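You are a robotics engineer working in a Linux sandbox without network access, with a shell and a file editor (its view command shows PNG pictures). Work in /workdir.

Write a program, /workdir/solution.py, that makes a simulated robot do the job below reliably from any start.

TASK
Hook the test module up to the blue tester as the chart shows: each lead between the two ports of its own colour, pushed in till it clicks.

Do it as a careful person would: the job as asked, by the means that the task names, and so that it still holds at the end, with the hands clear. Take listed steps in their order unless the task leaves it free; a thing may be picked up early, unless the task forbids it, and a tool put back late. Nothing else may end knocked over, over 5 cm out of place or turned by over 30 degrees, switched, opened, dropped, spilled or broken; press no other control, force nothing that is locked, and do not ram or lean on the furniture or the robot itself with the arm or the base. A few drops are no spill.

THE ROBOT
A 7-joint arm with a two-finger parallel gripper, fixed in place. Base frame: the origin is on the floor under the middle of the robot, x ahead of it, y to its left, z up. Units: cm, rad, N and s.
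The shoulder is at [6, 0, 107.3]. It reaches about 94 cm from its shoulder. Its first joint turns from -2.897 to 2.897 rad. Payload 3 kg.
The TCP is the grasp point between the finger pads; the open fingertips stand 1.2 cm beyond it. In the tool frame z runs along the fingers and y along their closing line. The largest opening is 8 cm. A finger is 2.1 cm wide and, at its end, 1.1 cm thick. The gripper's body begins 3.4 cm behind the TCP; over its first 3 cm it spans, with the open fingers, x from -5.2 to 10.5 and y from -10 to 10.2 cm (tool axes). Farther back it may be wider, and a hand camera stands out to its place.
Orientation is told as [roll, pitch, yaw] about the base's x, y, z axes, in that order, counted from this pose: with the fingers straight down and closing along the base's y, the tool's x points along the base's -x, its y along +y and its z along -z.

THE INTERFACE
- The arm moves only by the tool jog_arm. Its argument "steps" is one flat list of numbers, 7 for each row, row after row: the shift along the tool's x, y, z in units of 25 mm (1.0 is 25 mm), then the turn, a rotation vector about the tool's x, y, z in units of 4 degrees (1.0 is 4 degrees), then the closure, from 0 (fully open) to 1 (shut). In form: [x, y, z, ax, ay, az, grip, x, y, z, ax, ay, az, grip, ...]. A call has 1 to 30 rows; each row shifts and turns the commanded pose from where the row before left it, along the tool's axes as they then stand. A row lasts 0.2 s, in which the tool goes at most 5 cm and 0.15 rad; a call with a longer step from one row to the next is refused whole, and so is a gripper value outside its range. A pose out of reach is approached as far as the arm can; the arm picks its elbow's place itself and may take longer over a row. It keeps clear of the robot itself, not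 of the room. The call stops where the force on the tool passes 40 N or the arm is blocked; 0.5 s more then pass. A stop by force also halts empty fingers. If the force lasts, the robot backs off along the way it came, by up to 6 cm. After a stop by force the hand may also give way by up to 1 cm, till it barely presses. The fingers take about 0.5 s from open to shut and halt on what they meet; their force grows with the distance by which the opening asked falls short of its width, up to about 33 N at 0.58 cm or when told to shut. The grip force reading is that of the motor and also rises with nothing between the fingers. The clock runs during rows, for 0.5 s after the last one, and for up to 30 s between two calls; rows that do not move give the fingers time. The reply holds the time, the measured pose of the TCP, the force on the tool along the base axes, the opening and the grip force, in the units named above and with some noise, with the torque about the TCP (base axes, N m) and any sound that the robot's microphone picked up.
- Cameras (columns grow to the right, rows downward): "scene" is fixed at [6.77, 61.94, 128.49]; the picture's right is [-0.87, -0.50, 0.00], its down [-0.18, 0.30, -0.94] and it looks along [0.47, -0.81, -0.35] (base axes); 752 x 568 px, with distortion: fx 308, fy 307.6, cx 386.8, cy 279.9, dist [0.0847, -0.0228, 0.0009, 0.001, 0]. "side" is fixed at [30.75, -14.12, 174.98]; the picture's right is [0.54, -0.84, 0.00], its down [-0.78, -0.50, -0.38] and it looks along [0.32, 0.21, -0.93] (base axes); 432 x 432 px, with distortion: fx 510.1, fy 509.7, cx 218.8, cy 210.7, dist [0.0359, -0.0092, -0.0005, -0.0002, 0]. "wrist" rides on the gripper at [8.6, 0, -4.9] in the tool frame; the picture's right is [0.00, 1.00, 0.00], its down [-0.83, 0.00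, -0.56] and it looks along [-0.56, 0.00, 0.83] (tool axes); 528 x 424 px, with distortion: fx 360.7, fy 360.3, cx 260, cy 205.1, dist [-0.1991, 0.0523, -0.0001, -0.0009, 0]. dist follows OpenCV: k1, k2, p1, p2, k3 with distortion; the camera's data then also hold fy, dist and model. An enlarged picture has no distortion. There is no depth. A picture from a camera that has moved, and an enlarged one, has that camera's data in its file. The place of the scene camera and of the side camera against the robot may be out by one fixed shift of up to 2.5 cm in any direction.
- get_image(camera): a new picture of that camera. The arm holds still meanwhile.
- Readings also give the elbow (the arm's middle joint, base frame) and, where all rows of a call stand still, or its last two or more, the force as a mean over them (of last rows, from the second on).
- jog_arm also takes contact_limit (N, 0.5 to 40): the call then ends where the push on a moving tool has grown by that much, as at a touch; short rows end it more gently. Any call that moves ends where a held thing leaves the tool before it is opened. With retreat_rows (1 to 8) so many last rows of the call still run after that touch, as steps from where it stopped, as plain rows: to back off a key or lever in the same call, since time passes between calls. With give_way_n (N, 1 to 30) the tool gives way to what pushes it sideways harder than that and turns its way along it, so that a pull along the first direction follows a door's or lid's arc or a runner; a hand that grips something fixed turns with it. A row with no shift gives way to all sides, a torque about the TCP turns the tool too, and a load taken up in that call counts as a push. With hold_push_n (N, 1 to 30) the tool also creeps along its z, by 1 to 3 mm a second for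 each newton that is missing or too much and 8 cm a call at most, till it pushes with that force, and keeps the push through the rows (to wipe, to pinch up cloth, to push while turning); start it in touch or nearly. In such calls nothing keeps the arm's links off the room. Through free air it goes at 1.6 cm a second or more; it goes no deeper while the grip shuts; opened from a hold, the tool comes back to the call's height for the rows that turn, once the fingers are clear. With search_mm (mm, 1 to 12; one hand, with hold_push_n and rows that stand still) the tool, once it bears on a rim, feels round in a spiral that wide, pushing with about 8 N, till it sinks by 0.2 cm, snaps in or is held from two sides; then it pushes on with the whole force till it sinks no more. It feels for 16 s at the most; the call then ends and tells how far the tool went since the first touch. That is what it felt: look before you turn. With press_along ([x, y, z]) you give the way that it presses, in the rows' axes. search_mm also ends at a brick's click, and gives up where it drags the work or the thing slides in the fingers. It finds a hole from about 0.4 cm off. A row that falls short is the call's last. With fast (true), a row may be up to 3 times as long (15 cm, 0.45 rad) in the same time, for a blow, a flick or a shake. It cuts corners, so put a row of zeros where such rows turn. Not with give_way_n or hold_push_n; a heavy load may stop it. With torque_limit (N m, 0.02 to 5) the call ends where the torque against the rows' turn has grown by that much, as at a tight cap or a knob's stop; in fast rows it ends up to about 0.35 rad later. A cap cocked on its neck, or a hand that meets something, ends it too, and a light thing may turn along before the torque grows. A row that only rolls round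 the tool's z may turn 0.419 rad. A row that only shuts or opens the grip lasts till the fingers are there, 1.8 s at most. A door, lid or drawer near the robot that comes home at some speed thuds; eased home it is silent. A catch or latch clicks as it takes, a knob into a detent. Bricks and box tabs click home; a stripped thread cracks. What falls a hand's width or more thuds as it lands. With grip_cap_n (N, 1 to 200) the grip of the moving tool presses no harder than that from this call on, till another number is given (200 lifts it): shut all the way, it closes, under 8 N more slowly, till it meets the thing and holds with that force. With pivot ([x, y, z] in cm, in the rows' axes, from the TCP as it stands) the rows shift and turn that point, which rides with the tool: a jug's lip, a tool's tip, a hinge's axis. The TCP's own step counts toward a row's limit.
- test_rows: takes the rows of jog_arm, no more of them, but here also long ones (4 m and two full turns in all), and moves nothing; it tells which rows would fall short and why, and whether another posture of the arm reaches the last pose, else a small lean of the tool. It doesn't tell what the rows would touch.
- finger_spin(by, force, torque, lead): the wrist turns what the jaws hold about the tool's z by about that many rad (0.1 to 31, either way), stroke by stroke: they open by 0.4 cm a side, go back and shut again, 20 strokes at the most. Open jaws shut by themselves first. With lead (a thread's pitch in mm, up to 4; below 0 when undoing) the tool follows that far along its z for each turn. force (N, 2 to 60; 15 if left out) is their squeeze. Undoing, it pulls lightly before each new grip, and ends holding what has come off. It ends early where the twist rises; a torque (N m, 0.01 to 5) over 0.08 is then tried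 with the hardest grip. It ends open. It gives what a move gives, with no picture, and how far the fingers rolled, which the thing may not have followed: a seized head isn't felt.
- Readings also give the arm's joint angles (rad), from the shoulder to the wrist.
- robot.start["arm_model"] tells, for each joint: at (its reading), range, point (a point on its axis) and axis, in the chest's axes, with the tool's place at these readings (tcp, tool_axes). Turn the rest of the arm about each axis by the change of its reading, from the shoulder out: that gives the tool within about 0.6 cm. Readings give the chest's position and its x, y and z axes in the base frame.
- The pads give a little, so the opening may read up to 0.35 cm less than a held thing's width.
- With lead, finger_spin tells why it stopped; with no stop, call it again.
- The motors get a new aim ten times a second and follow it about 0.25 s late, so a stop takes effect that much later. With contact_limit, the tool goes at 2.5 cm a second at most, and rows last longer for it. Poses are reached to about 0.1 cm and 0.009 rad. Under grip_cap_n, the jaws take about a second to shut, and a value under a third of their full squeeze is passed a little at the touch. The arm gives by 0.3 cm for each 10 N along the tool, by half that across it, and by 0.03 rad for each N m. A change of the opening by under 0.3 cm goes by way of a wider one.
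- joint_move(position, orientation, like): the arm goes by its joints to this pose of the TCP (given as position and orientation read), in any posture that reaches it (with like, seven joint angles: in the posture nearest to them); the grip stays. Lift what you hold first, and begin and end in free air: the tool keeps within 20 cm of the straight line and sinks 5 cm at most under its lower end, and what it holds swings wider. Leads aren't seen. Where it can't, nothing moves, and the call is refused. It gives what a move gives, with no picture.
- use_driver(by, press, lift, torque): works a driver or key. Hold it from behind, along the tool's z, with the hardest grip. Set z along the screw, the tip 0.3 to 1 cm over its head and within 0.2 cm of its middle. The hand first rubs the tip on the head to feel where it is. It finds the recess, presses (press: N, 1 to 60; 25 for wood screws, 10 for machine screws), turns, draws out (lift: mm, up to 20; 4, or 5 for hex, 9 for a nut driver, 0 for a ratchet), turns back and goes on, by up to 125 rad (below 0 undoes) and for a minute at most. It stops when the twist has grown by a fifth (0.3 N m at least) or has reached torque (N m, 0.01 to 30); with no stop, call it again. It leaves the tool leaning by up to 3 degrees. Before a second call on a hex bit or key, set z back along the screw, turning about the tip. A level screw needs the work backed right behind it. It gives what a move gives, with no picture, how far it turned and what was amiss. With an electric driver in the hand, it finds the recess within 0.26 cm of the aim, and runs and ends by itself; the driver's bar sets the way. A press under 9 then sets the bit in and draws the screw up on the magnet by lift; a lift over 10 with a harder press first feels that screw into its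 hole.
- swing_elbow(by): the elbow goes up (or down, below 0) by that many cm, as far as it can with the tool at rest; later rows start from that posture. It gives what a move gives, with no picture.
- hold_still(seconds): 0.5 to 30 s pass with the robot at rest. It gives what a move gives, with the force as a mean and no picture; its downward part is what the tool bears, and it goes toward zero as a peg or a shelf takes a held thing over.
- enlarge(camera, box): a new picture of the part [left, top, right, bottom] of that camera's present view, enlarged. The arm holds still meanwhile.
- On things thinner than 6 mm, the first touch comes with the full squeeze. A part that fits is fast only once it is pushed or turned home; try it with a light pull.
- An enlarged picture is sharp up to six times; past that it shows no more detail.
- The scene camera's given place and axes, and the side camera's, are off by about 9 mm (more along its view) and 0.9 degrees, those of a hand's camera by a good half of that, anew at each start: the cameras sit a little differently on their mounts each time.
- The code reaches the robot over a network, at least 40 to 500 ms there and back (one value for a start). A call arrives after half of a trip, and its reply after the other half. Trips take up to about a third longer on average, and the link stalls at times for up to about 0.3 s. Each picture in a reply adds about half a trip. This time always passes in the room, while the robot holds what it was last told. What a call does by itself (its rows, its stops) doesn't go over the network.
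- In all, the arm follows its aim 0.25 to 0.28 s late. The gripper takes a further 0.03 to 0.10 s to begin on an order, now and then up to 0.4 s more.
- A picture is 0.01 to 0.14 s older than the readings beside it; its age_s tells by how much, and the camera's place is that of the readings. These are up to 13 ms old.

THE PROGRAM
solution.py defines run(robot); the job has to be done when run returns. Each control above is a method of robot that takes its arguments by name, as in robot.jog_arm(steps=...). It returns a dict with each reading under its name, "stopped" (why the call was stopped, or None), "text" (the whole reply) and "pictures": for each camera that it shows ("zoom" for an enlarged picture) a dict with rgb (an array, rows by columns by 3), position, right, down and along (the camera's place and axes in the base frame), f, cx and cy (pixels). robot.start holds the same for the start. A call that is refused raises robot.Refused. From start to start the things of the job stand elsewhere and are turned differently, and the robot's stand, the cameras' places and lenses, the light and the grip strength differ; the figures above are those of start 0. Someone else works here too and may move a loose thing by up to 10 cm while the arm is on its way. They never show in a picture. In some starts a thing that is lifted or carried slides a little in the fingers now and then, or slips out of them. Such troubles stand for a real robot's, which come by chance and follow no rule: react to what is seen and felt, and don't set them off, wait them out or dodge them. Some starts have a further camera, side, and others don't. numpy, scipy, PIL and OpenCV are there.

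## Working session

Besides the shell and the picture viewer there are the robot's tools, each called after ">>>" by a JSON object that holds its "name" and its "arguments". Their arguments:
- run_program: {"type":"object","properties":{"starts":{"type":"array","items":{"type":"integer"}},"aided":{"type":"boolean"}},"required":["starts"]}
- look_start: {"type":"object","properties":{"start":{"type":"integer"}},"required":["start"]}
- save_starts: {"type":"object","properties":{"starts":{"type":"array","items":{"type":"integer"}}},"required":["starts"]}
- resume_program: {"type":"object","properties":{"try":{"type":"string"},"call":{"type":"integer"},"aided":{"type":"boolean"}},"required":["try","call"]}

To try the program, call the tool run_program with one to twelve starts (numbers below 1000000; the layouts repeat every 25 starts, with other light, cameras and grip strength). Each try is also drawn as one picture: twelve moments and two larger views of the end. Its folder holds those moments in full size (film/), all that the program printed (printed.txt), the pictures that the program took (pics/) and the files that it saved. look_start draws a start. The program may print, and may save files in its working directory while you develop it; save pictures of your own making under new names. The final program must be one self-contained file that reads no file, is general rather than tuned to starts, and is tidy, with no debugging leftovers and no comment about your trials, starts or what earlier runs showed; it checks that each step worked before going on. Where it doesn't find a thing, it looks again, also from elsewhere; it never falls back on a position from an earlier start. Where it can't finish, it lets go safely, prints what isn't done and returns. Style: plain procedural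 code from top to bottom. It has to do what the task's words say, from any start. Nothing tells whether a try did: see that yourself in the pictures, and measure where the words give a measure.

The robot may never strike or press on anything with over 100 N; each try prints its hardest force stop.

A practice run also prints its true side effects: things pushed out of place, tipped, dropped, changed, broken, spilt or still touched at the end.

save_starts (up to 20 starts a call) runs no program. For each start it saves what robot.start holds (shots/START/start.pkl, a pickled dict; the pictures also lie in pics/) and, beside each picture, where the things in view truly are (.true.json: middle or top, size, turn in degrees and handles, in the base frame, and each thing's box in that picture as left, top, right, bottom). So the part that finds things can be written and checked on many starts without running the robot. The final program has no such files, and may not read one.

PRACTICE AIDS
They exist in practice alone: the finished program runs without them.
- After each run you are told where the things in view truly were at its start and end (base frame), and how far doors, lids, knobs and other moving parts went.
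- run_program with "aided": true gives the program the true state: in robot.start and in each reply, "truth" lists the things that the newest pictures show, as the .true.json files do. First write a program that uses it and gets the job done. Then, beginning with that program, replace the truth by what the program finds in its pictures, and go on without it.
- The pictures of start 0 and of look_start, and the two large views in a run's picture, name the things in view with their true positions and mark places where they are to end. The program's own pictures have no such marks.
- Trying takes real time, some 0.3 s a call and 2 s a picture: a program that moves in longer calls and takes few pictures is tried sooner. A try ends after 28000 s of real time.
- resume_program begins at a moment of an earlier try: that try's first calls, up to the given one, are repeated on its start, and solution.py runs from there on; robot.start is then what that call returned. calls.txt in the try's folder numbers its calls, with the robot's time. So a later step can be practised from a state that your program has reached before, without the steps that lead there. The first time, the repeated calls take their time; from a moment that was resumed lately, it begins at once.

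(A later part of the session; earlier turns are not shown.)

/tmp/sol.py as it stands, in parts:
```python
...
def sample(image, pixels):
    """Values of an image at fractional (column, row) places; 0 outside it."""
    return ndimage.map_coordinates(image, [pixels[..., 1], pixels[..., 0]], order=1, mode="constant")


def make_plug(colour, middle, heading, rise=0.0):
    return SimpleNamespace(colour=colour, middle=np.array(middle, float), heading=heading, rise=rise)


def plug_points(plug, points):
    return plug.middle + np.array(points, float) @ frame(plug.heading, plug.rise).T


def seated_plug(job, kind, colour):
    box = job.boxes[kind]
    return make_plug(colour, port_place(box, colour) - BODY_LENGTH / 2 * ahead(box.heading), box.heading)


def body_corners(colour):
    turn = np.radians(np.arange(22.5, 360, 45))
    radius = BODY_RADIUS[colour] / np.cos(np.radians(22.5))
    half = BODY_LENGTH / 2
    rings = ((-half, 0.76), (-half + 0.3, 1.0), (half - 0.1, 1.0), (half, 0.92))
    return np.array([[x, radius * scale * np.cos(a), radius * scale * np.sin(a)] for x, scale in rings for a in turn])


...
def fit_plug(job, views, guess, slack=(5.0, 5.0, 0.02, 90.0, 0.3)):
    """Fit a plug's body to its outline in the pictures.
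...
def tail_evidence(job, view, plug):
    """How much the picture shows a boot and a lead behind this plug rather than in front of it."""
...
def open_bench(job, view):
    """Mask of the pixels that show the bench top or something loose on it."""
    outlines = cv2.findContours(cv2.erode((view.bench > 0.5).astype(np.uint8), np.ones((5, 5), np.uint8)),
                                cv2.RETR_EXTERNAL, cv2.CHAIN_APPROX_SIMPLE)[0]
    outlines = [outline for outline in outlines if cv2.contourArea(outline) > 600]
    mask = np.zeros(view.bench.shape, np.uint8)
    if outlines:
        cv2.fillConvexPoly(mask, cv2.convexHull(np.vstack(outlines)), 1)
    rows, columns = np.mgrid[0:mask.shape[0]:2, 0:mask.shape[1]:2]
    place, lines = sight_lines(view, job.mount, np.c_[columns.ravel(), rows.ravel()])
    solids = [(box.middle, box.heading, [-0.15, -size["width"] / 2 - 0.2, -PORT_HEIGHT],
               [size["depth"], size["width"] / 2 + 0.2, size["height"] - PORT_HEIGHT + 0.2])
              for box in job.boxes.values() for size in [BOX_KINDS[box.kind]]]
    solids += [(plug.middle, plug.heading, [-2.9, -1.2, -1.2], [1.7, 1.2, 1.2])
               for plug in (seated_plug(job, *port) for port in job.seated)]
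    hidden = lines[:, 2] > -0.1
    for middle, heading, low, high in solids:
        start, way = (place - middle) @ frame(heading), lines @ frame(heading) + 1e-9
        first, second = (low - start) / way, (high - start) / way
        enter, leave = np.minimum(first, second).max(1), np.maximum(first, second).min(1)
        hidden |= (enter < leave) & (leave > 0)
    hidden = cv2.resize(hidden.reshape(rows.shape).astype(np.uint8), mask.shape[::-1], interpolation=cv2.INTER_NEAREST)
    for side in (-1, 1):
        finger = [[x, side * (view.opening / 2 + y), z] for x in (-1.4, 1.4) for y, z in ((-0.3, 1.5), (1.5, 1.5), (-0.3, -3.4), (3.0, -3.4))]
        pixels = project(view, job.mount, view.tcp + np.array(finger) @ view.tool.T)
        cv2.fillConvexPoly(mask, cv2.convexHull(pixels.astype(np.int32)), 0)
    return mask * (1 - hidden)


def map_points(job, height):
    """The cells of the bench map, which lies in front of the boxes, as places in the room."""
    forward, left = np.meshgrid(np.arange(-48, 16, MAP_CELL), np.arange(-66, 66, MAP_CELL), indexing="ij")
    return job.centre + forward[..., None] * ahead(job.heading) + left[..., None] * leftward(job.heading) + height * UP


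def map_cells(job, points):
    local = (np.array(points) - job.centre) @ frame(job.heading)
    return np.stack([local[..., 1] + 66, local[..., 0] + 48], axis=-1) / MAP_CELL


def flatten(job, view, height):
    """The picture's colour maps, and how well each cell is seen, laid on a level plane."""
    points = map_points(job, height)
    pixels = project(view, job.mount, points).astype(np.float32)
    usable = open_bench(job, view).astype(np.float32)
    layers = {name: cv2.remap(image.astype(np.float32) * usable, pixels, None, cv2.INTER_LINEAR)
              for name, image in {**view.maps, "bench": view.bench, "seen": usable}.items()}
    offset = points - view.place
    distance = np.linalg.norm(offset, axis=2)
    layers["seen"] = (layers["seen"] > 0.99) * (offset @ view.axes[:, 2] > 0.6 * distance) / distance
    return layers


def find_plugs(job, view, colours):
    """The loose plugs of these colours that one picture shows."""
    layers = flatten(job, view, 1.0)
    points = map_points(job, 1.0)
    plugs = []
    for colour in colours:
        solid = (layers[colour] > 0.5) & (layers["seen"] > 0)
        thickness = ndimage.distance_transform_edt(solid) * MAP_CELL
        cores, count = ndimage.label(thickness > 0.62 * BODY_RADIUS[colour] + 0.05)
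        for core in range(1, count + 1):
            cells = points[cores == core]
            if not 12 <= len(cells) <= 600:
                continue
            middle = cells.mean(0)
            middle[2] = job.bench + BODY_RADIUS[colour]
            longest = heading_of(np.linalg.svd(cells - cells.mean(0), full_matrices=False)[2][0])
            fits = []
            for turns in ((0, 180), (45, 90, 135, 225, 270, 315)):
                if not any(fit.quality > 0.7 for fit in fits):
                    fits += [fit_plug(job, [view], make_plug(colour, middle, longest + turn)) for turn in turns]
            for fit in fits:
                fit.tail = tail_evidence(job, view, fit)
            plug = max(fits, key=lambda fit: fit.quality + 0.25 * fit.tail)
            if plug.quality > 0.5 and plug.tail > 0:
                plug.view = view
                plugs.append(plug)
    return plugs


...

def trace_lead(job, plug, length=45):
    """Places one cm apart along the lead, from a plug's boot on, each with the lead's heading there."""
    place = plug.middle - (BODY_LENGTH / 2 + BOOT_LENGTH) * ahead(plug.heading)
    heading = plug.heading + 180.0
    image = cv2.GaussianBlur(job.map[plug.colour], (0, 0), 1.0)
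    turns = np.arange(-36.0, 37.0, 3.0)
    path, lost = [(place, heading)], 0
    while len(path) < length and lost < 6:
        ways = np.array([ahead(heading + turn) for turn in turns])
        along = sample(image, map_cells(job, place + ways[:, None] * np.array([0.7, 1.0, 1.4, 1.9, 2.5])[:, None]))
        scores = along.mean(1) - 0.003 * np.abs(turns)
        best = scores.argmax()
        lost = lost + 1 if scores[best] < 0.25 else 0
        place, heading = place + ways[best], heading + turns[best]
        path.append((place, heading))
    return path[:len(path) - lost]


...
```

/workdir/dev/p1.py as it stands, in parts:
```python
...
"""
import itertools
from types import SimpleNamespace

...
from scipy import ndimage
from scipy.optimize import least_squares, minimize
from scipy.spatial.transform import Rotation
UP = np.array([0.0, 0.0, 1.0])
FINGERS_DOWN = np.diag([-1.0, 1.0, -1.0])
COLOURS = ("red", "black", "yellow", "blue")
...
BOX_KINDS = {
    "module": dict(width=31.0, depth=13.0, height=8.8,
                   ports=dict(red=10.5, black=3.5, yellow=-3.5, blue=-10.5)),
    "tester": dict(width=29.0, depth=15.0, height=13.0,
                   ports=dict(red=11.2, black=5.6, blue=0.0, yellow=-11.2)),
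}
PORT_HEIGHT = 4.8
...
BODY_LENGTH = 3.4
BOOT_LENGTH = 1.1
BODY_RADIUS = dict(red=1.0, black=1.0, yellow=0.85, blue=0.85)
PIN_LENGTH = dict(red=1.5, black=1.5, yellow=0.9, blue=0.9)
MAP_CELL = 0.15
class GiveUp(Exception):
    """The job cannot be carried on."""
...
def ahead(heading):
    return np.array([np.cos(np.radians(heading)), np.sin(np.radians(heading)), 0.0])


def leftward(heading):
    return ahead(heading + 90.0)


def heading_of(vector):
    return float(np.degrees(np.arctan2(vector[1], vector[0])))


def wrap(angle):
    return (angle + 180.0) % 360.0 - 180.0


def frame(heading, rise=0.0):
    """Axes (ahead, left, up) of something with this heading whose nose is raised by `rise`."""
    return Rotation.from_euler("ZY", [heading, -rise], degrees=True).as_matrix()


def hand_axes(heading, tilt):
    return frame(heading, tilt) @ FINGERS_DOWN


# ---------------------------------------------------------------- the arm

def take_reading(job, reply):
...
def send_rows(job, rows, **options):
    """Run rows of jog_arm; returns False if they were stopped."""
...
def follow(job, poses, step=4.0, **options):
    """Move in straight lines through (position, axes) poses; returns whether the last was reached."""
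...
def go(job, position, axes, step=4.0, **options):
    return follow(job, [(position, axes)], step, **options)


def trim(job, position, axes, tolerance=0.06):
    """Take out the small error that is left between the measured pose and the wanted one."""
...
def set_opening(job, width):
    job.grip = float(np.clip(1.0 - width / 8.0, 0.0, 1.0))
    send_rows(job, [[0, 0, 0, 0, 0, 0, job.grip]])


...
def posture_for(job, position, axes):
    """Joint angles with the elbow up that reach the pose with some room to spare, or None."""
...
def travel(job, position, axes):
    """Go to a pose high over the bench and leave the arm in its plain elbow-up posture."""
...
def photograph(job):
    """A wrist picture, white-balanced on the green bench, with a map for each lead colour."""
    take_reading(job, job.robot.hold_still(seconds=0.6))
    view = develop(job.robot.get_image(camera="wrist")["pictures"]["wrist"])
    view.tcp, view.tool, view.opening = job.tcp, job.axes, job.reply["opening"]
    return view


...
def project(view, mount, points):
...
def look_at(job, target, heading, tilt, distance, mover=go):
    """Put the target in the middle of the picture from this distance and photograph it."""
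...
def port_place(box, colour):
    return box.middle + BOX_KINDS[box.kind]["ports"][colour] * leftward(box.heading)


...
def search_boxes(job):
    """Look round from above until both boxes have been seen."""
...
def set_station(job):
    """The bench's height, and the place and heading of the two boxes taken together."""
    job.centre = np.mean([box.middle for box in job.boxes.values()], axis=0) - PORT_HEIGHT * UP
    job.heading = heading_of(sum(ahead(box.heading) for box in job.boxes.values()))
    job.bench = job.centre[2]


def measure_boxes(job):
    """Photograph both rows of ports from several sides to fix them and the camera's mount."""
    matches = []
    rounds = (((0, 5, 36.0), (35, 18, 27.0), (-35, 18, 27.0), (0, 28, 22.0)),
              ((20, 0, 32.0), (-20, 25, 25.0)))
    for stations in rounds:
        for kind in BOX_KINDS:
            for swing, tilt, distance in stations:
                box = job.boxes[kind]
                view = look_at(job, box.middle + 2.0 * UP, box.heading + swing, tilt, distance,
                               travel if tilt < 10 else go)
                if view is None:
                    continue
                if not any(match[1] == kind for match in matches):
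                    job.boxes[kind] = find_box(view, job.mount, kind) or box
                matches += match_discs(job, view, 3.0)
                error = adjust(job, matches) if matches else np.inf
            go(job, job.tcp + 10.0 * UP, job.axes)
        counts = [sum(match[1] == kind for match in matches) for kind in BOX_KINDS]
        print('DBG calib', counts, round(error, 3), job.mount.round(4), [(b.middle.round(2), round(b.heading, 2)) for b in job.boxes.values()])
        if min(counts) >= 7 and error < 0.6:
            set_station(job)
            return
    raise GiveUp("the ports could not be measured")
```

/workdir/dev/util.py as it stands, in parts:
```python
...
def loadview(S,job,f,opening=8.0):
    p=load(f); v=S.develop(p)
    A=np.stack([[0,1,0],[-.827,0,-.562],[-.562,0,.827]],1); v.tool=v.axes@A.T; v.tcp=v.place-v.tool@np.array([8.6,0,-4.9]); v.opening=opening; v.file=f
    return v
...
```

View /tmp/m.png

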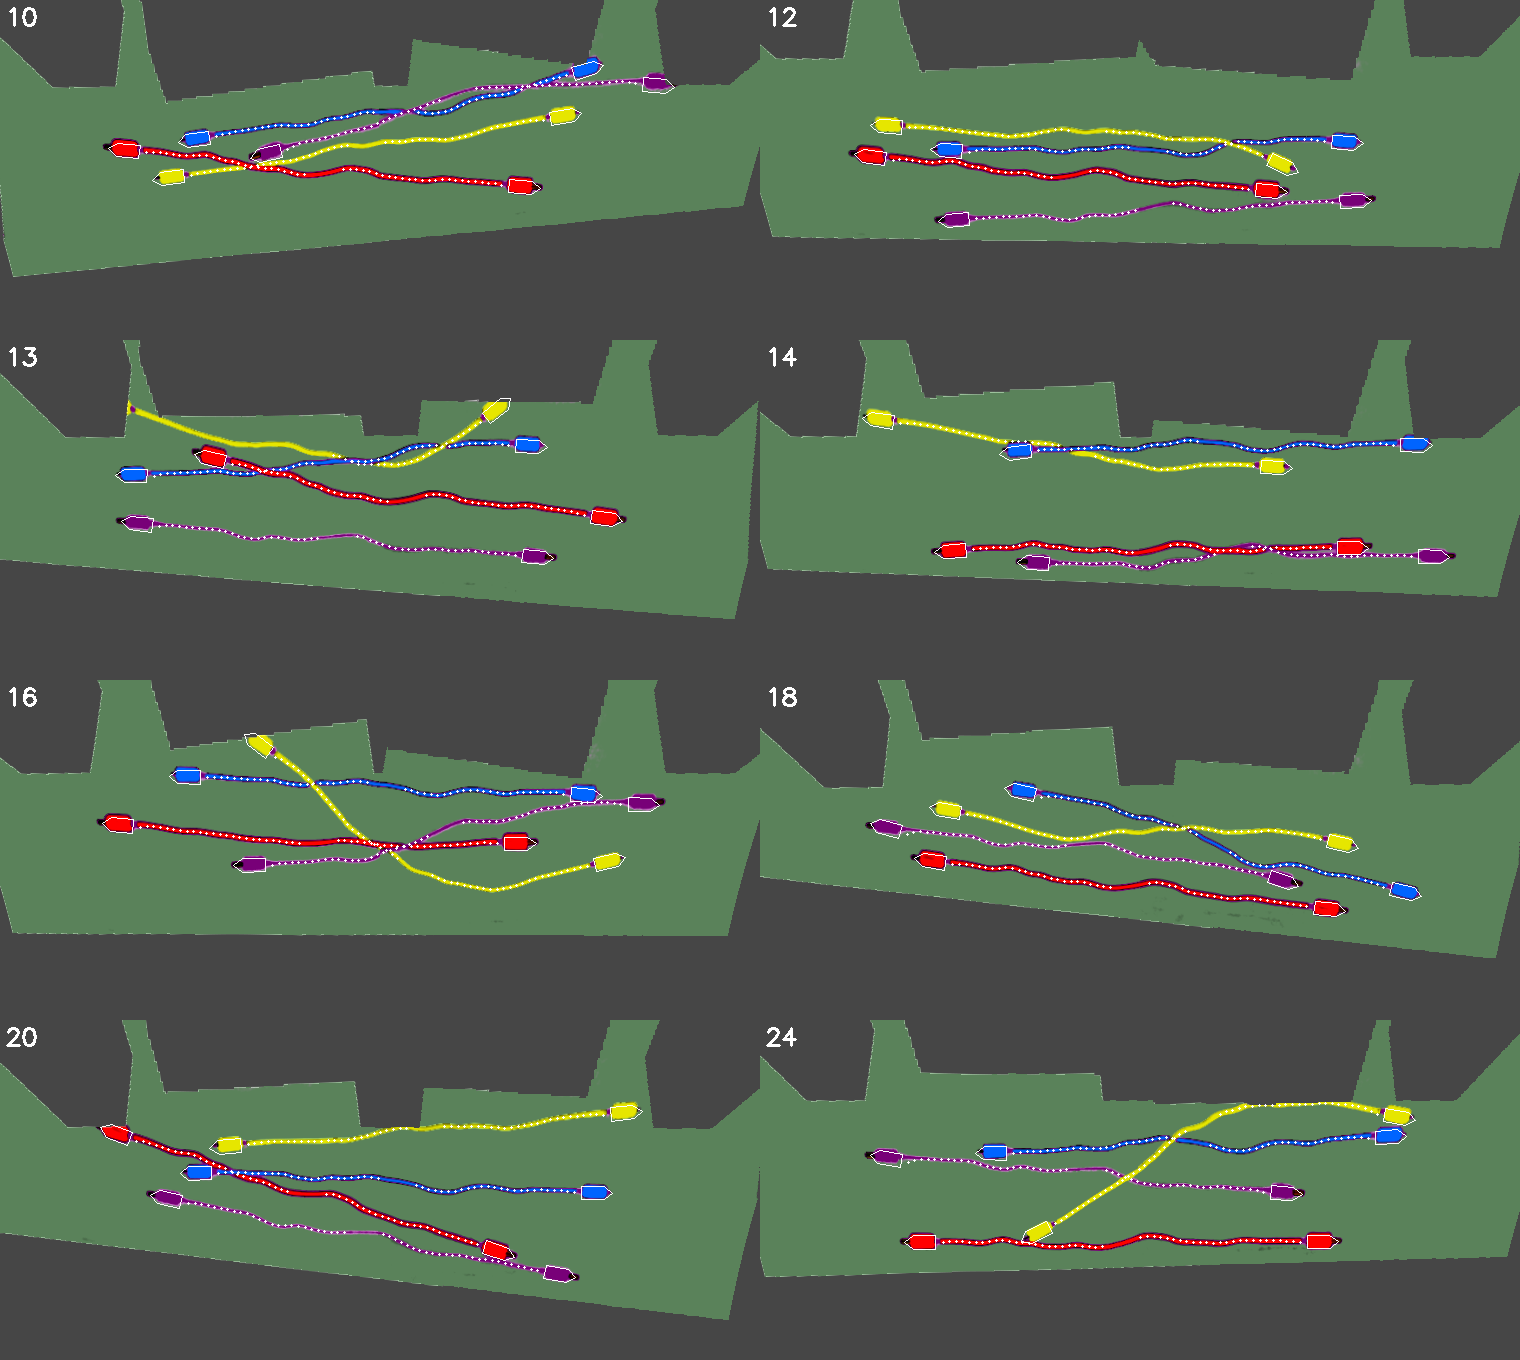

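```bash
cd /workdir; python - <<'E'
s=open('dev/p1.py').read()
s=s.replace('''def frame(heading, rise=0.0):
    """Axes (ahead, left, up) of something with this heading whose nose is raised by `rise`."""
    return Rotation.from_euler("ZY", [heading, -rise], degrees=True).as_matrix()


def hand_axes(heading, tilt):
    return frame(heading, tilt) @ FINGERS_DOWN
''','''def frame(heading, rise=0.0):
    """Axes (ahead, left, up) of something with this heading whose nose is raised by `rise`."""
    (cos, level), (sin, steep) = np.cos(np.radians([heading, rise])), np.sin(np.radians([heading, rise]))
    return np.array([[cos * level, -sin, -cos * steep], [sin * level, cos, -sin * steep], [steep, 0.0, level]])


def hand_axes(heading, tilt, lean=0.0):
    """Tool axes; `lean` raises the hand's left end."""
    cos, sin = np.cos(np.radians(lean)), np.sin(np.radians(lean))
    return frame(heading) @ np.array([[1, 0, 0], [0, cos, -sin], [0, sin, cos]]) @ frame(0.0, tilt) @ FINGERS_DOWN
''')
s=s.replace("        print('DBG calib', counts, round(error, 3), job.mount.round(4), [(b.middle.round(2), round(b.heading, 2)) for b in job.boxes.values()])\n",
"        print('DBG calib', counts, round(error, 3), [(b.middle.round(2), round(b.heading, 2)) for b in job.boxes.values()])  # DBG\n")
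s=s.replace('''    view.tcp, view.tool, view.opening = job.tcp, job.axes, job.reply["opening"]
''','''    view.tcp, view.tool, view.opening = job.tcp, job.axes, job.reply["opening"]
''')
open('dev/p1.py','w').write(s)

s=open('dev/p2.py').read()
old=s[s.index("    solids = [(box.middle, box.heading, [-0.15"):s.index("    hidden = cv2.resize(")]
new='''    hidden = lines[:, 2] > -0.1
    for middle, axes, low, high in fixed_blocks(job):
        start, way = (place - middle) @ axes, lines @ axes + 1e-9
        first, second = (low - 0.2 - start) / way, (high + 0.2 - start) / way
        enter, leave = np.minimum(first, second).max(1), np.maximum(first, second).min(1)
        hidden |= (enter < leave) & (leave > 0)
'''
s=s.replace(old,new)
s=s.replace('''def body_corners(colour):''','''def plug_block(plug):
    """A plug with its pin and boot as a block: (middle, axes, low corner, high corner)."""
    radius = BODY_RADIUS[plug.colour]
    return (plug.middle, frame(plug.heading), np.array([-BODY_LENGTH / 2 - BOOT_LENGTH, -radius, -radius]),
            np.array([BODY_LENGTH / 2 + PIN_LENGTH[plug.colour], radius, radius]))


def box_block(box):
    size = BOX_KINDS[box.kind]
    return (box.middle, frame(box.heading), np.array([0.0, -size["width"] / 2, -PORT_HEIGHT]),
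            np.array([size["depth"], size["width"] / 2, size["height"] - PORT_HEIGHT]))


def fixed_blocks(job):
    """The boxes and the plugs that sit in them."""
    return [box_block(box) for box in job.boxes.values()] + [plug_block(seated_plug(job, *port)) for port in job.seated]


def body_corners(colour):''')
open('dev/p2.py','w').write(s)
E
cat > dev/p3.py <<'E'
# ---------------------------------------------------------------- room for the hand

def hand_points(opening):
    """Points over the surface of the fingers, the gripper's body and the camera, in tool axes."""
    fingers = [[x, side * (opening / 2 + share * thickness), z]
               for side in (-1, 1) for x in (-1.05, 0.0, 1.05) for share in (0.0, 1.0)
               for z, thickness in ((1.2, 1.1), (0.3, 1.2), (-0.6, 1.3), (-2.0, 2.0))]
    body = [[x, y, z] for y in np.linspace(-10.2, 10.2, 15)
            for x, z in ((-2.1, -3.4), (0.0, -3.4), (2.1, -3.4), (-2.8, -6.0), (2.8, -6.0), (-3.2, -9.0), (3.2, -9.0))]
    block = [[-5.2, y, z] for y in (-2.1, 0.0, 2.1) for z in (-4.4, -6.0, -8.0, -10.0)]
    camera = [[x, y, z] for y in (-1.5, 0.0, 1.5) for x, z in ((7.8, -3.9), (9.35, -4.78), (10.5, -6.6))]
    return np.array(fingers + body + block + camera)


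def clearance(points, blocks):
    """The least gap between points and blocks; a block counts as reaching down to the bench."""
    if not blocks:
        return np.inf
    middles, axes, lows, highs = (np.array(part) for part in zip(*blocks))
    local = (points[None] - middles[:, None]) @ axes
    outside = np.maximum(lows[:, None] - local, local - highs[:, None])
    outside[..., 2] = local[..., 2] - highs[:, None, 2]
    return float(np.min(np.linalg.norm(np.maximum(outside, 0.0), axis=2) + np.minimum(outside.max(2), 0.0)))


def other_plug_blocks(job, plug):
    return [plug_block(other) for other in job.plugs
            if other.colour != plug.colour or other.kind != plug.kind]


def other_leads(job, colour):
    """Map of the leads of all other colours."""
    return job.other_leads[colour]


def way_is_clear(job, poses, points, margin=0.5):
    """Whether points that ride with the tool pass the boxes and seated plugs along these poses."""
    blocks = fixed_blocks(job)
    for (start, first), (end, last) in zip(poses, poses[1:]):
        turn = Rotation.from_matrix(first.T @ last).as_rotvec()
        count = int(np.linalg.norm(end - start) / 1.5 + np.linalg.norm(turn) / 0.12) + 2
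        for share in np.linspace(0.0, 1.0, count):
            axes = first @ cv2.Rodrigues(turn * share)[0]
            if clearance(start + share * (end - start) + points @ axes.T, blocks) < margin:
                return False
    return True


# ---------------------------------------------------------------- choosing a grasp

def plugging_grips(kind):
    """Grips with which a plug can be pushed home, as (cost, turn, tilt, lean, behind, tip gap).

    `behind` is how far the TCP lies behind the middle of the body, `tip gap` how far the
    fingertips stay above the plug's underside. Only a well tilted hand clears the tall tester.
    """
    tilts = ((0.0, 30.0, 0.8),) if kind == "tester" else ((0.0, 20.0, 0.6), (0.3, 30.0, 0.6), (0.4, 10.0, 0.6))
    return [(cost + 0.06 * abs(turn), turn, tilt, 0.0, behind, 0.12)
            for cost, tilt, behind in tilts for turn in (0, -8, 8, -16, 16)]


def shifting_grips():
    """Grips that are good enough to lay a plug down somewhere else."""
    return [(0.02 * abs(turn) + 0.04 * abs(lean) + 0.01 * tilt + gap + 0.3 * (behind < 0) + flip / 400,
             turn + flip, tilt, lean, behind, gap)
            for turn in (0, -15, 15, -30, 30) for flip in (0, 180) for tilt in (5.0, 28.0)
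            for lean in (0, -10, 10) for behind in (0.5, -0.7) for gap in (0.15, 0.66)]


def plan_grasp(job, plug, grips, alone=False):
    """The cheapest of these grips that has room, or None; `alone` leaves out other loose things."""
    fixed = fixed_blocks(job)
    loose = [] if alone else other_plug_blocks(job, plug)
    radius = BODY_RADIUS[plug.colour]
    grasps = []
    for spare, spare_cost in ((1.8, 0.0), (0.9, 0.3)):
        for cost, turn, tilt, lean, behind, gap in grips:
            skew = np.radians(abs(wrap(2 * turn)) / 2)
            opening = 2 * radius / np.cos(skew) + 2.1 * np.tan(skew) + spare
            axes = hand_axes(plug.heading + turn, min(tilt + plug.rise * np.cos(np.radians(turn)), 33.0), lean)
            points = hand_points(opening) @ axes.T
            position = plug_points(plug, [-behind, 0.0, 0.0])
            position[2] = max(position[2] - radius, job.bench) + gap - points[:, 2].min()
            points = points + position
            room = min(clearance(points, fixed) - 0.45, clearance(points, loose) - 0.1)
            if room < 0:
                continue
            cost += spare_cost + 0.8 * max(0.0, 0.6 - room)
            if not alone:
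                swept = position + np.array([[x, side * y, 1.2] for x in (-1.3, -0.6, 0.0, 0.6, 1.2) for side in (-1, 1)
                                             for y in np.linspace(radius + 0.1, opening / 2 + 1.2, 6)]) @ axes.T
                low = swept[:, 2] < job.bench + 0.62
                cost += 25.0 * np.mean(low * sample(other_leads(job, plug.colour), map_cells(job, swept)))
            grasps.append(SimpleNamespace(cost=cost, position=position, axes=axes, opening=opening, plug=plug,
                                          grips=grips, heading=plug.heading + turn, flipped=abs(turn) > 90))
    grasps.sort(key=lambda grasp: grasp.cost)
    return next((grasp for grasp in grasps[:25] if posture_for(job, grasp.position, grasp.axes) is not None), None)


def plan_rest(job, grasp):
    """A free place to lay a held plug so that it is easy to pick up for plugging in, or None."""
    plug = grasp.plug
    taken = (job.map["bench"] < 0.5) & (job.map[plug.colour] < 0.2) & (job.map["black"] < 0.5)
    taken = ndimage.binary_opening(taken) | (other_leads(job, plug.colour) > 0.5) | (job.map["seen"] == 0)
    free = ndimage.distance_transform_edt(~taken) * MAP_CELL
    lead = trace_lead(job, plug, 18)
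    root = lead[-1][0] if len(lead) > 8 else plug_points(plug, [-18.0, 0.0, 0.0])
    anchors = [port_place(job.boxes[kind], colour) for kind, colour in job.seated if colour == plug.colour]
    box = job.boxes[plug.kind]
    spots = map_points(job, BODY_RADIUS[plug.colour])[::10, ::10].reshape(-1, 3)
    rests = []
    for turn in (0, -30, 30, -60, 60, -90, 90):
        heading = box.heading + turn
        gaps = np.min([sample(free, map_cells(job, spots + x * ahead(heading))) for x in (-3.0, -0.7, 2.0)], axis=0)
        tails = spots - 6.0 * ahead(heading) - root
        bend = np.abs(wrap(np.degrees(np.arctan2(tails[:, 1], tails[:, 0])) - heading))
        distance = np.linalg.norm(spots - plug.middle, axis=1)
        costs = (1.5 * np.maximum(0.0, 3.8 - gaps) + 0.08 * np.abs(distance - 5.0) + 0.025 * bend
                 + 0.06 * np.abs(np.linalg.norm(tails, axis=1) - np.linalg.norm(plug.middle - root) + 7.0))
        usable = (gaps > 1.3) & (distance < 32.0)
        for anchor in anchors:
            usable &= np.linalg.norm(spots - anchor, axis=1) < 43.0
        rests += [(costs[index], spots[index], heading) for index in np.flatnonzero(usable)]
    rests.sort(key=lambda rest: rest[0])
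    blocks = fixed_blocks(job)
    loose = other_plug_blocks(job, plug)
    regrip = hand_points(4.0)
    tried = 0
    for _, middle, heading in rests:
        next_axes = hand_axes(heading, 30.0 if plug.kind == "tester" else 20.0)
        next_points = middle + 0.7 * UP + regrip @ next_axes.T
        if clearance(next_points, blocks) < 2.5 or clearance(next_points, loose) < 0.1:
            continue
        spin = frame(heading + 180.0 * grasp.flipped - grasp.heading)
        offset = spin @ (grasp.position - plug.middle) + 0.15 * UP
        position, axes = middle + offset, spin @ grasp.axes
        points = position + hand_points(grasp.opening) @ axes.T
        if clearance(points, blocks) < 0.8 or clearance(points, loose) < 0.1:
            continue
        if posture_for(job, position, axes) is not None and posture_for(job, middle, next_axes) is not None:
            return position, axes
        tried += 1
        if tried > 60:
            break
    return None


def plan_rake(job, plug):
    """A stroke of the shut fingers that draws a plug's lead away from the boxes, or None."""
    fixed = fixed_blocks(job)
    loose = [plug_block(other) for other in job.plugs]
    box = min(job.boxes.values(), key=lambda box: clearance(plug.middle[None], [box_block(box)]))
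    hooks = [(1.0, plug_points(plug, [-0.8, 0.0, 0.0]), plug.heading, BODY_RADIUS[plug.colour])]
    hooks += [(0.13 * abs(index - 2), place, heading, 0.3)
              for index, (place, heading) in enumerate(trace_lead(job, plug, 26))]
    shut = hand_points(0.0)
    tips = shut[shut[:, 2] > 1.0]
    rakes = []
    for hook_cost, place, lead_heading, radius in hooks:
        for swing in (0, -30, 30, -60, 60):
            way = ahead(box.heading + 180.0 + swing)
            across = leftward(lead_heading) * np.sign(leftward(lead_heading) @ way)
            if across @ way < 0.6:
                continue
            for turn, tilt in itertools.product((0, -30, 30), (12.0, 22.0, 31.0)):
                axes = hand_axes(box.heading + turn, tilt)
                corners = tips @ axes.T
                leading = np.max(corners @ across - 0.5 * (corners[:, 2] - corners[:, 2].min()))
                for gap in (0.7, 0.2):
                    start = place - (leading + radius + gap) * across
                    start[2] = job.bench + 0.12 - corners[:, 2].min()
                    points = start + shut @ axes.T
                    if clearance(points, fixed) > 0.15 and clearance(points, loose) > 0.0:
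                        cost = hook_cost + 0.008 * abs(swing) + 0.005 * abs(turn) + 0.01 * tilt + 0.7 - gap
                        cost += 2.0 * (1.0 - across @ way) + job.dice.uniform(0.0, 0.8) * job.tries["rake", plug.colour, plug.kind]
                        rakes.append(SimpleNamespace(cost=cost, start=start, axes=axes, way=way, plug=plug))
                        break
    rakes.sort(key=lambda rake: rake.cost)
    for rake in rakes[:40]:
        lengths = np.arange(5.0, 12.1)
        beyond = rake.start + (lengths[:, None] + 6.0) * rake.way
        on_bench = sample(ndimage.binary_closing(job.map["seen"] > 0, iterations=12) * 1.0, map_cells(job, beyond)) > 0.5
        if on_bench.any():
            rake.end = rake.start + lengths[on_bench].max() * rake.way
            poses = [(rake.start, rake.axes), (rake.end, rake.axes)]
            if way_is_clear(job, poses, shut, 0.15) and all(posture_for(job, *pose) is not None for pose in poses):
                return rake
    return None


# ---------------------------------------------------------------- handling the plugs

def rise_clear(job, height=20.0):
    go(job, np.r_[job.tcp[:2], max(job.tcp[2], job.bench + height)], job.aim[1])


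def let_go(job, opening):
    set_opening(job, opening)
    go(job, job.aim[0] + 3.0 * UP, job.aim[1], step=1.5)
    rise_clear(job)


def is_holding(job, plug):
    return abs(job.reply["opening"] - (2 * BODY_RADIUS[plug.colour] - 0.1)) < 0.25


def pick_up(job, grasp):
    """Look at a plug twice on the way down and grip it; returns the grasp as made, or None."""
    rough = plug = grasp.plug
    if not travel(job, grasp.position + 21.0 * UP, grasp.axes):
        return None
    views = []
    for height in (12.0, 4.0):
        job.grip = 1.0 - grasp.opening / 8.0
        if not go(job, grasp.position + height * UP, grasp.axes, step=3.0):
            return None
        views.append(photograph(job))
        slack = (2.0, 2.0, 0.15, 20.0, 5.0) if len(views) == 2 else (2.0, 2.0, 0.05, 20.0, 1.0)
        plug = fit_plug(job, views, make_plug(plug.colour, np.r_[plug.middle[:2], rough.middle[2]], plug.heading), slack)
        plug.kind, plug.covered = rough.kind, rough.covered
        print(f'  look q{plug.quality:.2f} d{((plug.middle-rough.middle)@frame(plug.heading)).round(2)} h{plug.heading-rough.heading:.1f} r{plug.rise:.1f}')  # DBG
        grasp = plan_grasp(job, plug, grasp.grips) if plug.quality > 0.45 else None
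        if grasp is None:
            return None
    set_opening(job, grasp.opening)
    above = grasp.position + 2.4 * UP
    if not go(job, above, grasp.axes, step=1.0, contact_limit=8.0):
        return None
    trim(job, above, grasp.axes)
    if not go(job, job.aim[0] - 2.4 * UP, job.aim[1], step=0.4, contact_limit=5.0):
        print('  touch', (job.tcp - grasp.position).round(2), job.reply['wrist_force'])  # DBG
        if job.tcp[2] > grasp.position[2] + 0.45:
            return None
    before = job.tcp
    set_opening(job, 0.0)
    print(f'  grip {job.reply["opening"]} {((before-grasp.position)@frame(plug.heading)).round(2)} {((job.tcp-grasp.position)@frame(plug.heading)).round(2)} F{job.reply["wrist_force"]}')  # DBG
    if not is_holding(job, plug):
        set_opening(job, grasp.opening)
        return None
    grasp.held = job.axes.T @ (plug.middle - job.tcp) * [1.0, 0.0, 1.0]
    grasp.tilt = np.degrees(np.arcsin(-job.axes[2, 0])) - plug.rise
    return grasp


def carry(job, grasp, position, axes):
    """Take a held plug to just over a pose, as low as the boxes allow; returns whether it got there."""
    along = job.axes.T @ ahead(grasp.plug.heading)
    load = np.array([grasp.held + x * along + [0.0, y, 1.0] for x in (-1.7, 1.7, 3.2) for y in (-1.0, 1.0)])
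    points = np.vstack([hand_points(2.0), load])
    start = job.aim[0]
    if grasp.plug.covered:
        drawn_back = start - 5.0 * ahead(grasp.plug.heading) + 0.4 * UP
        if way_is_clear(job, [(start, job.axes), (drawn_back, job.axes)], points, 0.2):
            go(job, drawn_back, job.aim[1], step=1.0, contact_limit=8.0)
            start = job.aim[0]
    for height in (8.5, 10.5, 13.0, 17.0):
        level = job.bench + height
        poses = [(np.r_[start[:2] - 1.5 * ahead(grasp.plug.heading)[:2], level], job.aim[1]),
                 (np.r_[position[:2], level], axes)]
        if way_is_clear(job, poses, points) and way_is_clear(job, [job.aim, poses[0]], points, 0.1):
            break
    else:
        poses[0] = (np.r_[start[:2], level], job.aim[1])
    arrived = follow(job, poses, step=2.0)
    print(f'  carry h{height} {arrived} {job.reply["stopped"]} {job.reply["opening"]} F{job.reply["wrist_force"]}')  # DBG
    return arrived and is_holding(job, grasp.plug)


def lay_down(job, grasp, rest=None):
    """Lay a held plug on the bench, at a planned place or else where it was picked up."""
    position, axes = rest or (grasp.position + 0.15 * UP, grasp.axes)
    if is_holding(job, grasp.plug):
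        grasp.plug.covered = False
        carry(job, grasp, position, axes)
    if is_holding(job, grasp.plug):
        go(job, np.r_[job.aim[0][:2], position[2]], job.aim[1], step=0.5, contact_limit=4.0)
    let_go(job, grasp.opening)


def shift(job, grasp):
    """Move a plug to a place where it can be gripped well."""
    grasp = pick_up(job, grasp)
    if grasp:
        lay_down(job, grasp, plan_rest(job, grasp))


def rake(job, stroke):
    """Draw a lead away from a box with the shut fingers."""
    if not travel(job, stroke.start + 21.0 * UP, stroke.axes):
        return
    job.grip = 1.0
    above = stroke.start + 12.5 * UP
    if not go(job, above, stroke.axes):
        return
    trim(job, above, stroke.axes)
    go(job, job.aim[0] - 12.5 * UP, job.aim[1], step=0.5, contact_limit=5.0)
    print('  rake down', ((job.tcp - stroke.start)@frame(job.heading)).round(2), job.reply['stopped'], job.reply['wrist_force'])  # DBG
    if job.tcp[2] < stroke.start[2] + 0.9:
        go(job, job.aim[0] + stroke.end - stroke.start, job.aim[1], step=0.5, contact_limit=9.0)
        print('  rake end', ((job.tcp - stroke.end)@frame(job.heading)).round(2), job.reply['stopped'], job.reply['wrist_force'])  # DBG
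    go(job, job.aim[0] - 0.4 * stroke.way * (np.linalg.norm(job.tcp - stroke.start) > 2.0) + 1.5 * UP, job.aim[1])


def push_home(job, box, home, pin):
    """Push the held plug in until the TCP is at `home`; returns whether it clicked there."""
    way = ahead(box.heading)

    def short():
        return (home - job.tcp) @ way

    job.snaps = 0
    go(job, job.aim[0] + (short() - 0.6) * way, job.aim[1], step=0.3, contact_limit=8.0)
    print(f'  push1 short {short():.2f} {job.reply["stopped"]} F{(job.reply["wrist_force"]@frame(box.heading)).round(1)} snaps {job.snaps}')  # DBG
    if short() < pin - 0.15:
        go(job, job.aim[0] + (short() + 0.9) * way, job.aim[1], step=0.2, contact_limit=22.0)
        print(f'  push2 short {short():.2f} {job.reply["stopped"]} F{(job.reply["wrist_force"]@frame(box.heading)).round(1)} snaps {job.snaps}')  # DBG
    if not job.snaps:
        send_rows(job, [[0, 0, 0, 0, 0, 0, job.grip]] * 4, hold_push_n=22.0, search_mm=4.0,
                  press_along=(job.axes.T @ way).tolist())
        job.aim = (job.tcp, job.axes)
        print(f'  search {((job.tcp-home)@frame(box.heading)).round(2)} {job.reply["text"][:300]!r} snaps {job.snaps}')  # DBG
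    return job.snaps > 0


def plug_in(job, grasp):
    """Pick a plug up and push it into its port; if that fails, lay it down again."""
    grasp = pick_up(job, grasp)
    if grasp is None:
        return
    plug, box = grasp.plug, job.boxes[grasp.plug.kind]
    pin = PIN_LENGTH[plug.colour]
    axes = hand_axes(box.heading, grasp.tilt)
    home = seated_plug(job, plug.kind, plug.colour).middle - axes @ grasp.held
    ready = home - (pin + 1.0) * ahead(box.heading)
    if carry(job, grasp, ready, axes) and go(job, ready, axes, step=0.5, contact_limit=10.0):
        trim(job, ready, axes, 0.04)
        photograph(job)  # DBG
        if is_holding(job, plug) and push_home(job, box, home, pin):
            job.seated.add((plug.kind, plug.colour))
            let_go(job, 2 * BODY_RADIUS[plug.colour] + 1.2)
            return
        go(job, ready, axes, step=0.5)
    lay_down(job, grasp)


# ---------------------------------------------------------------- the job

def assign_boxes(job):
    """Send the end of a lead that lies more to the left to the box on the left."""
    left = leftward(job.heading)
    kinds = sorted(job.boxes, key=lambda kind: -job.boxes[kind].middle @ left)
    for colour in COLOURS:
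        ends = sorted((plug for plug in job.plugs if plug.colour == colour), key=lambda plug: -plug.middle @ left)
        free = [kind for kind in kinds if (kind, colour) not in job.seated]
        if len(ends) < len(free) and ends and (plug_points(ends[0], [12.0, 0.0, 0.0]) - job.centre) @ left < 0:
            free.reverse()
        for plug, kind in zip(ends, free):
            plug.kind = kind


def survey(job):
    """Photograph the bench until every loose plug is found or the places to look from run out."""
    rise_clear(job)
    job.grip = 1.0
    go(job, job.aim[0] + 0.5 * UP, job.aim[1])
    views = []
    for stations in (((11, 22, 0, -12, 44), (11, -22, 0, -12, 44)),
                     ((6, 0, 0, -5, 36),),
                     ((8, 38, -20, -15, 40), (8, -38, 20, -15, 40)),
                     ((14, 16, 50, -10, 34), (14, -16, -50, -10, 34))):
        for back, left, turn, tilt, distance in stations:
            target = job.centre - back * ahead(job.heading) + left * leftward(job.heading)
            view = look_at(job, target, job.heading + turn, tilt, distance, travel)
            if view:
                views.append(view)
        if views and read_bench(job, views):
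            break
    if not views:
        raise GiveUp("the bench could not be looked at")
    assign_boxes(job)


def next_move(job):
    """The most pressing thing to do next, as (action, plan), or None.

    Plugs that the boxes block are freed first, as leads plugged in later would lie over them.
    Then come the plugs that are easy to grip, and last those that other leads get in the way of.
    """
    boxes = [box_block(box) for box in job.boxes.values()]
    moves = []

    def offer(action, plan, rank):
        if plan:
            moves.append((rank + plan.cost + 3.0 * job.tries[action.__name__, plan.plug.colour, plan.plug.kind], action, plan))

    for plug in job.plugs:
        grips = plugging_grips(plug.kind)
        if plan_grasp(job, plug, grips, alone=True):
            inner = np.linalg.norm(port_place(job.boxes[plug.kind], plug.colour) - job.centre)
            offer(plug_in, plan_grasp(job, plug, grips),
                  0.06 * clearance(plug.middle[None], boxes) + 0.02 * inner + 4.0 * plug.covered)
            continue
        grasp = plan_grasp(job, plug, shifting_grips())
        offer(shift, grasp if grasp and plan_rest(job, grasp) else None, -6.0)
        offer(rake, plan_rake(job, plug), -3.0 if grasp else -8.0)
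    if not moves or min(move[0] for move in moves) > 4.0:
        for plug in job.plugs:
            grasp = plan_grasp(job, plug, shifting_grips())
            offer(shift, grasp if grasp and plan_rest(job, grasp) else None, 3.5)
            offer(rake, plan_rake(job, plug), 7.0)
    print('  moves', [(m[1].__name__[:2], m[2].plug.colour[:3], m[2].plug.kind[0], round(m[0],1)) for m in sorted(moves,key=lambda m:m[0])[:6]])  # DBG
    return min(moves, key=lambda move: move[0])[1:] if moves else None


E
cat > dev/p9.py <<'E'
def new_job(robot):
    job = SimpleNamespace(robot=robot, grip=0.0, snaps=0, mount=np.zeros(6), boxes={}, seated=set(), plugs=[],
                          tries=collections.Counter(), dice=np.random.default_rng(0))
    take_reading(job, robot.start)
    job.aim = (job.tcp, job.axes)
    picture = robot.start["pictures"]["wrist"]
    job.camera_place = job.axes.T @ (picture["position"] - job.tcp)
    job.camera_along = job.axes.T @ picture["along"]
    return job


def run(robot):
    job = new_job(robot)
    try:
        search_boxes(job)
        measure_boxes(job)
        for step in range(24):
            survey(job)
            dump(job, step)  # DBG
            if len(job.seated) == 2 * len(COLOURS):
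                print("All four leads are plugged in.")
                return
            move = next_move(job)
            if move is None:
                raise GiveUp("no loose plug can be found and reached")
            action, plan = move
            print(step, action.__name__, plan.plug.colour, plan.plug.kind, 't', job.reply['time'], len(job.plugs))  # DBG
            job.tries[action.__name__, plan.plug.colour, plan.plug.kind] += 1
            action(job, plan)
        raise GiveUp("too many attempts")
    except (GiveUp, robot.Refused) as reason:
        missing = [f"{colour} in the {kind}" for kind in BOX_KINDS for colour in COLOURS
                   if (kind, colour) not in job.seated]
        print(f"Not done ({reason}). Not plugged in: {', '.join(missing)}.")
E
cat > dev/dbg.py <<'E'


def dump(job, step):
    import pickle
    m=job.map; im=np.zeros(m['red'].shape+(3,))
    for k,c in dict(bench=(90,130,90),red=(0,0,255),yellow=(0,230,230),blue=(255,100,0)).items(): im+=m[k][...,None]*np.array(c)
    im+=((m['seen']==0)*70)[...,None]; im=np.clip(im,0,255).astype(np.uint8)
    for c,ax,lo,hi in fixed_blocks(job)+[plug_block(p) for p in job.plugs]:
        a=map_cells(job,c+np.array([[lo[0],lo[1],0],[hi[0],lo[1],0],[hi[0],hi[1],0],[lo[0],hi[1],0]])@ax.T); cv2.polylines(im,[a.round().astype(np.int32)],True,(255,255,255),1)
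    cv2.imwrite(f'map{step:02d}.png',im[::-1,::-1][30:400,60:820])
    plugs=[SimpleNamespace(**{k:v for k,v in vars(p).items() if k!='view'}) for p in job.plugs]
    pickle.dump(dict(mount=job.mount,boxes=job.boxes,seated=job.seated,plugs=plugs,tries=job.tries,map={k:v.astype(np.float16) for k,v in m.items()}),open(f'state{step:02d}.pkl','wb'))
E
python - <<'E'
s=open('/workdir/dev/p1.py').read()
s=s.replace("import itertools\n","import collections\nimport itertools\n").replace("least_squares, minimize","least_squares")
open('/workdir/dev/p1.py','w').write(s)
s=open('/workdir/dev/p2.py').read()
old=s[s.index("def find_plugs"):s.index("def trace_lead")]
new='''def is_covered(job, view, plug):
    """Whether a lead of another colour lies across the plug's body or pin."""
    radius = BODY_RADIUS[plug.colour]
    top = [[x, y, radius] for x in np.arange(-1.3, 1.4, 0.2) for y in (-0.3, 0.0, 0.3)]
    pixels = project(view, job.mount, plug_points(plug, top))
    own = sample(view.maps[plug.colour], pixels)
    other = np.max([sample(view.maps[colour], pixels) for colour in COLOURS if colour != plug.colour], axis=0)
    return bool(np.sum((own < 0.4) & (other > 0.6)) >= 4)


def find_plugs(job, view, colours):
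    """The loose plugs of these colours that one picture shows."""
    layers = flatten(job, view, 1.0)
    points = map_points(job, 1.0)
    plugs = []
    for colour in colours:
        solid = ((layers[colour] > 0.5) & (layers["seen"] > 0)).astype(np.uint8)
        bridged = cv2.morphologyEx(solid, cv2.MORPH_CLOSE, cv2.getStructuringElement(cv2.MORPH_ELLIPSE, (9, 9)))
        solid |= bridged & (layers["bench"] < 0.5)
        thickness = cv2.distanceTransform(solid, cv2.DIST_L2, 5) * MAP_CELL
        cores, count = ndimage.label(thickness > 0.62 * BODY_RADIUS[colour] + 0.05)
        for core in range(1, count + 1):
            cells = points[cores == core]
            if not 12 <= len(cells) <= 600:
                continue
            middle = cells.mean(0)
            middle[2] = job.bench + BODY_RADIUS[colour]
            longest = heading_of(np.linalg.svd(cells - cells.mean(0), full_matrices=False)[2][0])
            fits = []
            for turns in ((0, 180), (45, 90, 135, 225, 270, 315)):
                if not any(fit.quality > 0.7 for fit in fits):
                    fits += [fit_plug(job, [view], make_plug(colour, middle, longest + turn)) for turn in turns]
            for fit in fits:
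                fit.tail = tail_evidence(job, view, fit)
            plug = max(fits, key=lambda fit: fit.quality + 0.25 * fit.tail)
            if plug.quality > 0.5 and plug.tail > 0:
                plug.score = plug.quality + 0.25 * plug.tail - 0.005 * np.linalg.norm(plug.middle - view.place)
                plug.covered = is_covered(job, view, plug)
                plugs.append(plug)
    return plugs


def read_bench(job, views):
    """Merge pictures into a map of the leads and a list of the loose plugs; returns whether all were found."""
    wanted = {colour: sum((kind, colour) not in job.seated for kind in BOX_KINDS) for colour in COLOURS}
    for view in views:
        if not hasattr(view, "plugs"):
            view.usable = open_bench(job, view).astype(np.float32)
            view.flat = flatten(job, view, 0.3)
            view.plugs = find_plugs(job, view, [colour for colour in COLOURS if wanted[colour]])
    nearest = np.argmax([view.flat["seen"] for view in views], axis=0)
    job.map = {name: np.choose(nearest, [view.flat[name] for view in views]) for name in views[0].flat}
    leads = {colour: job.map[colour] for colour in COLOURS}
    leads["black"] = ndimage.grey_opening(leads["black"], size=3)
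    job.other_leads = {colour: np.max([leads[other] for other in COLOURS if other != colour], axis=0)
                       for colour in COLOURS}
    job.plugs = []
    for plug in sorted((plug for view in views for plug in view.plugs), key=lambda plug: -plug.score):
        same = [other for other in job.plugs if other.colour == plug.colour]
        if len(same) < wanted[plug.colour] and all(np.linalg.norm(other.middle - plug.middle) > 2.0 for other in same):
            job.plugs.append(plug)
    return len(job.plugs) == sum(wanted.values())


'''
s=s.replace(old,new)
s=s.replace('''    usable = open_bench(job, view).astype(np.float32)
    layers = {name: cv2.remap(image.astype(np.float32) * usable, pixels, None, cv2.INTER_LINEAR)
              for name, image in {**view.maps, "bench": view.bench, "seen": usable}.items()}''','''    layers = {name: cv2.remap(image.astype(np.float32) * view.usable, pixels, None, cv2.INTER_LINEAR)
              for name, image in {**view.maps, "bench": view.bench, "seen": view.usable}.items()}''')
open('/workdir/dev/p2.py','w').write(s)
E
cat > dev/build.sh <<'E'
#!/bin/bash
cd /workdir
if [ "$1" = final ]; then cat dev/p1.py dev/p2.py dev/p3.py dev/p9.py | grep -v '# DBG$' > solution.py
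else cat dev/p1.py dev/p2.py dev/p3.py dev/p9.py dev/dbg.py > solution.py; fi
cp solution.py /tmp/sol.py; python -m py_compile solution.py && python -m pyflakes solution.py 2>/dev/null; rm -rf __pycache__
E
chmod +x dev/build.sh; dev/build.sh
cat > /tmp/a.py <<'E'
import sys,time; sys.path.insert(0,'dev'); sys.path.insert(0,'/tmp')
from util import *; import sol as S; from sol import *
for d in sorted(glob.glob('runs/008*')):
    i=int(d.split('start')[1]); job=new_job(SimpleNamespace(start=start(i))); st=pickle.load(open(d+'/state.pkl','rb')); job.mount=st['mount']; job.boxes=st['boxes']; set_station(job)
    vs=[loadview(S,job,f) for f in sorted(glob.glob(d+'/pics/*wrist.png'))[-2:]]
    t=time.time(); ok=read_bench(job,vs); t1=time.time(); assign_boxes(job); print(i,ok,[p.colour for p in job.plugs if p.covered]); m=next_move(job); print(f'   {t1-t:.1f} {time.time()-t1:.1f}')
E
python /tmp/a.py
```

```text
10 True []
  moves [('ra', 'blu', 't', np.float64(-6.9)), ('sh', 'bla', 'm', np.float32(-4.5)), ('ra', 'blu', 'm', np.float64(-2.9)), ('ra', 'bla', 'm', np.float64(-2.8)), ('ra', 'yel', 't', np.float64(-2.8)), ('ra', 'bla', 't', np.float64(-2.7))]
   4.0 19.0
12 True []
  moves [('sh', 'bla', 't', np.float32(-5.8)), ('sh', 'yel', 't', np.float32(-5.4)), ('sh', 'red', 't', np.float32(-5.1)), ('sh', 'blu', 't', np.float32(-4.7)), ('ra', 'blu', 't', np.float64(-2.9)), ('ra', 'yel', 't', np.float64(-2.8))]
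   3.9 11.9
13 False []
  moves [('ra', 'red', 'm', np.float64(-7.9)), ('ra', 'blu', 't', np.float64(-7.7)), ('ra', 'yel', 't', np.float64(-7.4)), ('ra', 'red', 't', np.float64(-2.8)), ('pl', 'bla', 'm', np.float64(1.4)), ('pl', 'blu', 'm', np.float64(2.1))]
   3.8 13.5
14 True []
  moves [('ra', 'yel', 't', np.float64(-7.8)), ('sh', 'bla', 't', np.float32(-5.8)), ('sh', 'red', 't', np.float32(-5.4)), ('sh', 'blu', 't', np.float32(-5.2)), ('sh', 'blu', 'm', np.float32(-4.6)), ('ra', 'blu', 'm', np.float64(-2.9))]
   5.5 12.0
16 True []
  moves [('ra', 'blu', 'm', np.float64(-7.8)), ('ra', 'yel', 'm', np.float64(-7.5)), ('sh', 'red', 't', np.float32(-5.4)), ('sh', 'blu', 't', np.float32(-3.4)), ('ra', 'red', 't', np.float64(-2.9)), ('ra', 'blu', 't', np.float64(-1.1))]
   3.7 8.2
18 True []
  moves [('sh', 'red', 't', np.float32(-5.8)), ('sh', 'bla', 't', np.float32(-5.4)), ('ra', 'bla', 't', np.float64(-2.7)), ('pl', 'yel', 'm', np.float64(1.0)), ('pl', 'bla', 'm', np.float64(1.4)), ('pl', 'red', 'm', np.float64(1.7))]
   3.1 4.9
20 True []
  moves [('sh', 'blu', 't', np.float32(-5.6)), ('sh', 'yel', 't', np.float32(-5.2)), ('sh', 'yel', 'm', np.float32(-3.9)), ('ra', 'blu', 't', np.float64(-2.9)), ('ra', 'yel', 'm', np.float64(-2.9)), ('ra', 'yel', 't', np.float64(-2.4))]
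   2.5 13.3
24 True []
  moves [('sh', 'bla', 't', np.float32(-5.8)), ('sh', 'red', 't', np.float32(-5.7)), ('sh', 'blu', 't', np.float32(-3.4)), ('sh', 'yel', 't', np.float32(-3.1)), ('ra', 'bla', 't', np.float64(-2.9)), ('ra', 'blu', 't', np.float64(-2.8))]
   3.3 10.9
4 True []
  moves [('ra', 'yel', 't', np.float64(-7.1)), ('sh', 'bla', 't', np.float32(-5.8)), ('sh', 'red', 't', np.float32(-5.7)), ('ra', 'blu', 't', np.float64(-5.4)), ('sh', 'yel', 'm', np.float32(-5.1)), ('ra', 'red', 't', np.float64(-2.9))]
   3.7 11.5
5 True []
  moves [('ra', 'yel', 't', np.float64(-7.8)), ('sh', 'red', 't', np.float32(-5.4)), ('sh', 'blu', 't', np.float32(-5.1)), ('ra', 'blu', 'm', np.float64(-4.9)), ('ra', 'blu', 't', np.float64(-2.5)), ('ra', 'bla', 't', np.float64(-2.3))]
   3.2 17.8
7 True []
  moves [('ra', 'blu', 'm', np.float64(-7.9)), ('sh', 'blu', 't', np.float32(-5.6)), ('sh', 'bla', 't', np.float32(-5.3)), ('sh', 'red', 't', np.float32(-5.0)), ('sh', 'yel', 't', np.float32(-4.7)), ('ra', 'blu', 't', np.float64(-2.8))]
   4.2 17.8
8 True []
  moves [('sh', 'bla', 't', np.float32(-5.8)), ('sh', 'yel', 't', np.float32(-5.8)), ('sh', 'red', 't', np.float32(-5.3)), ('sh', 'blu', 'm', np.float32(-4.6)), ('sh', 'bla', 'm', np.float32(-4.3)), ('ra', 'blu', 'm', np.float64(-2.9))]
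   5.1 11.7
```

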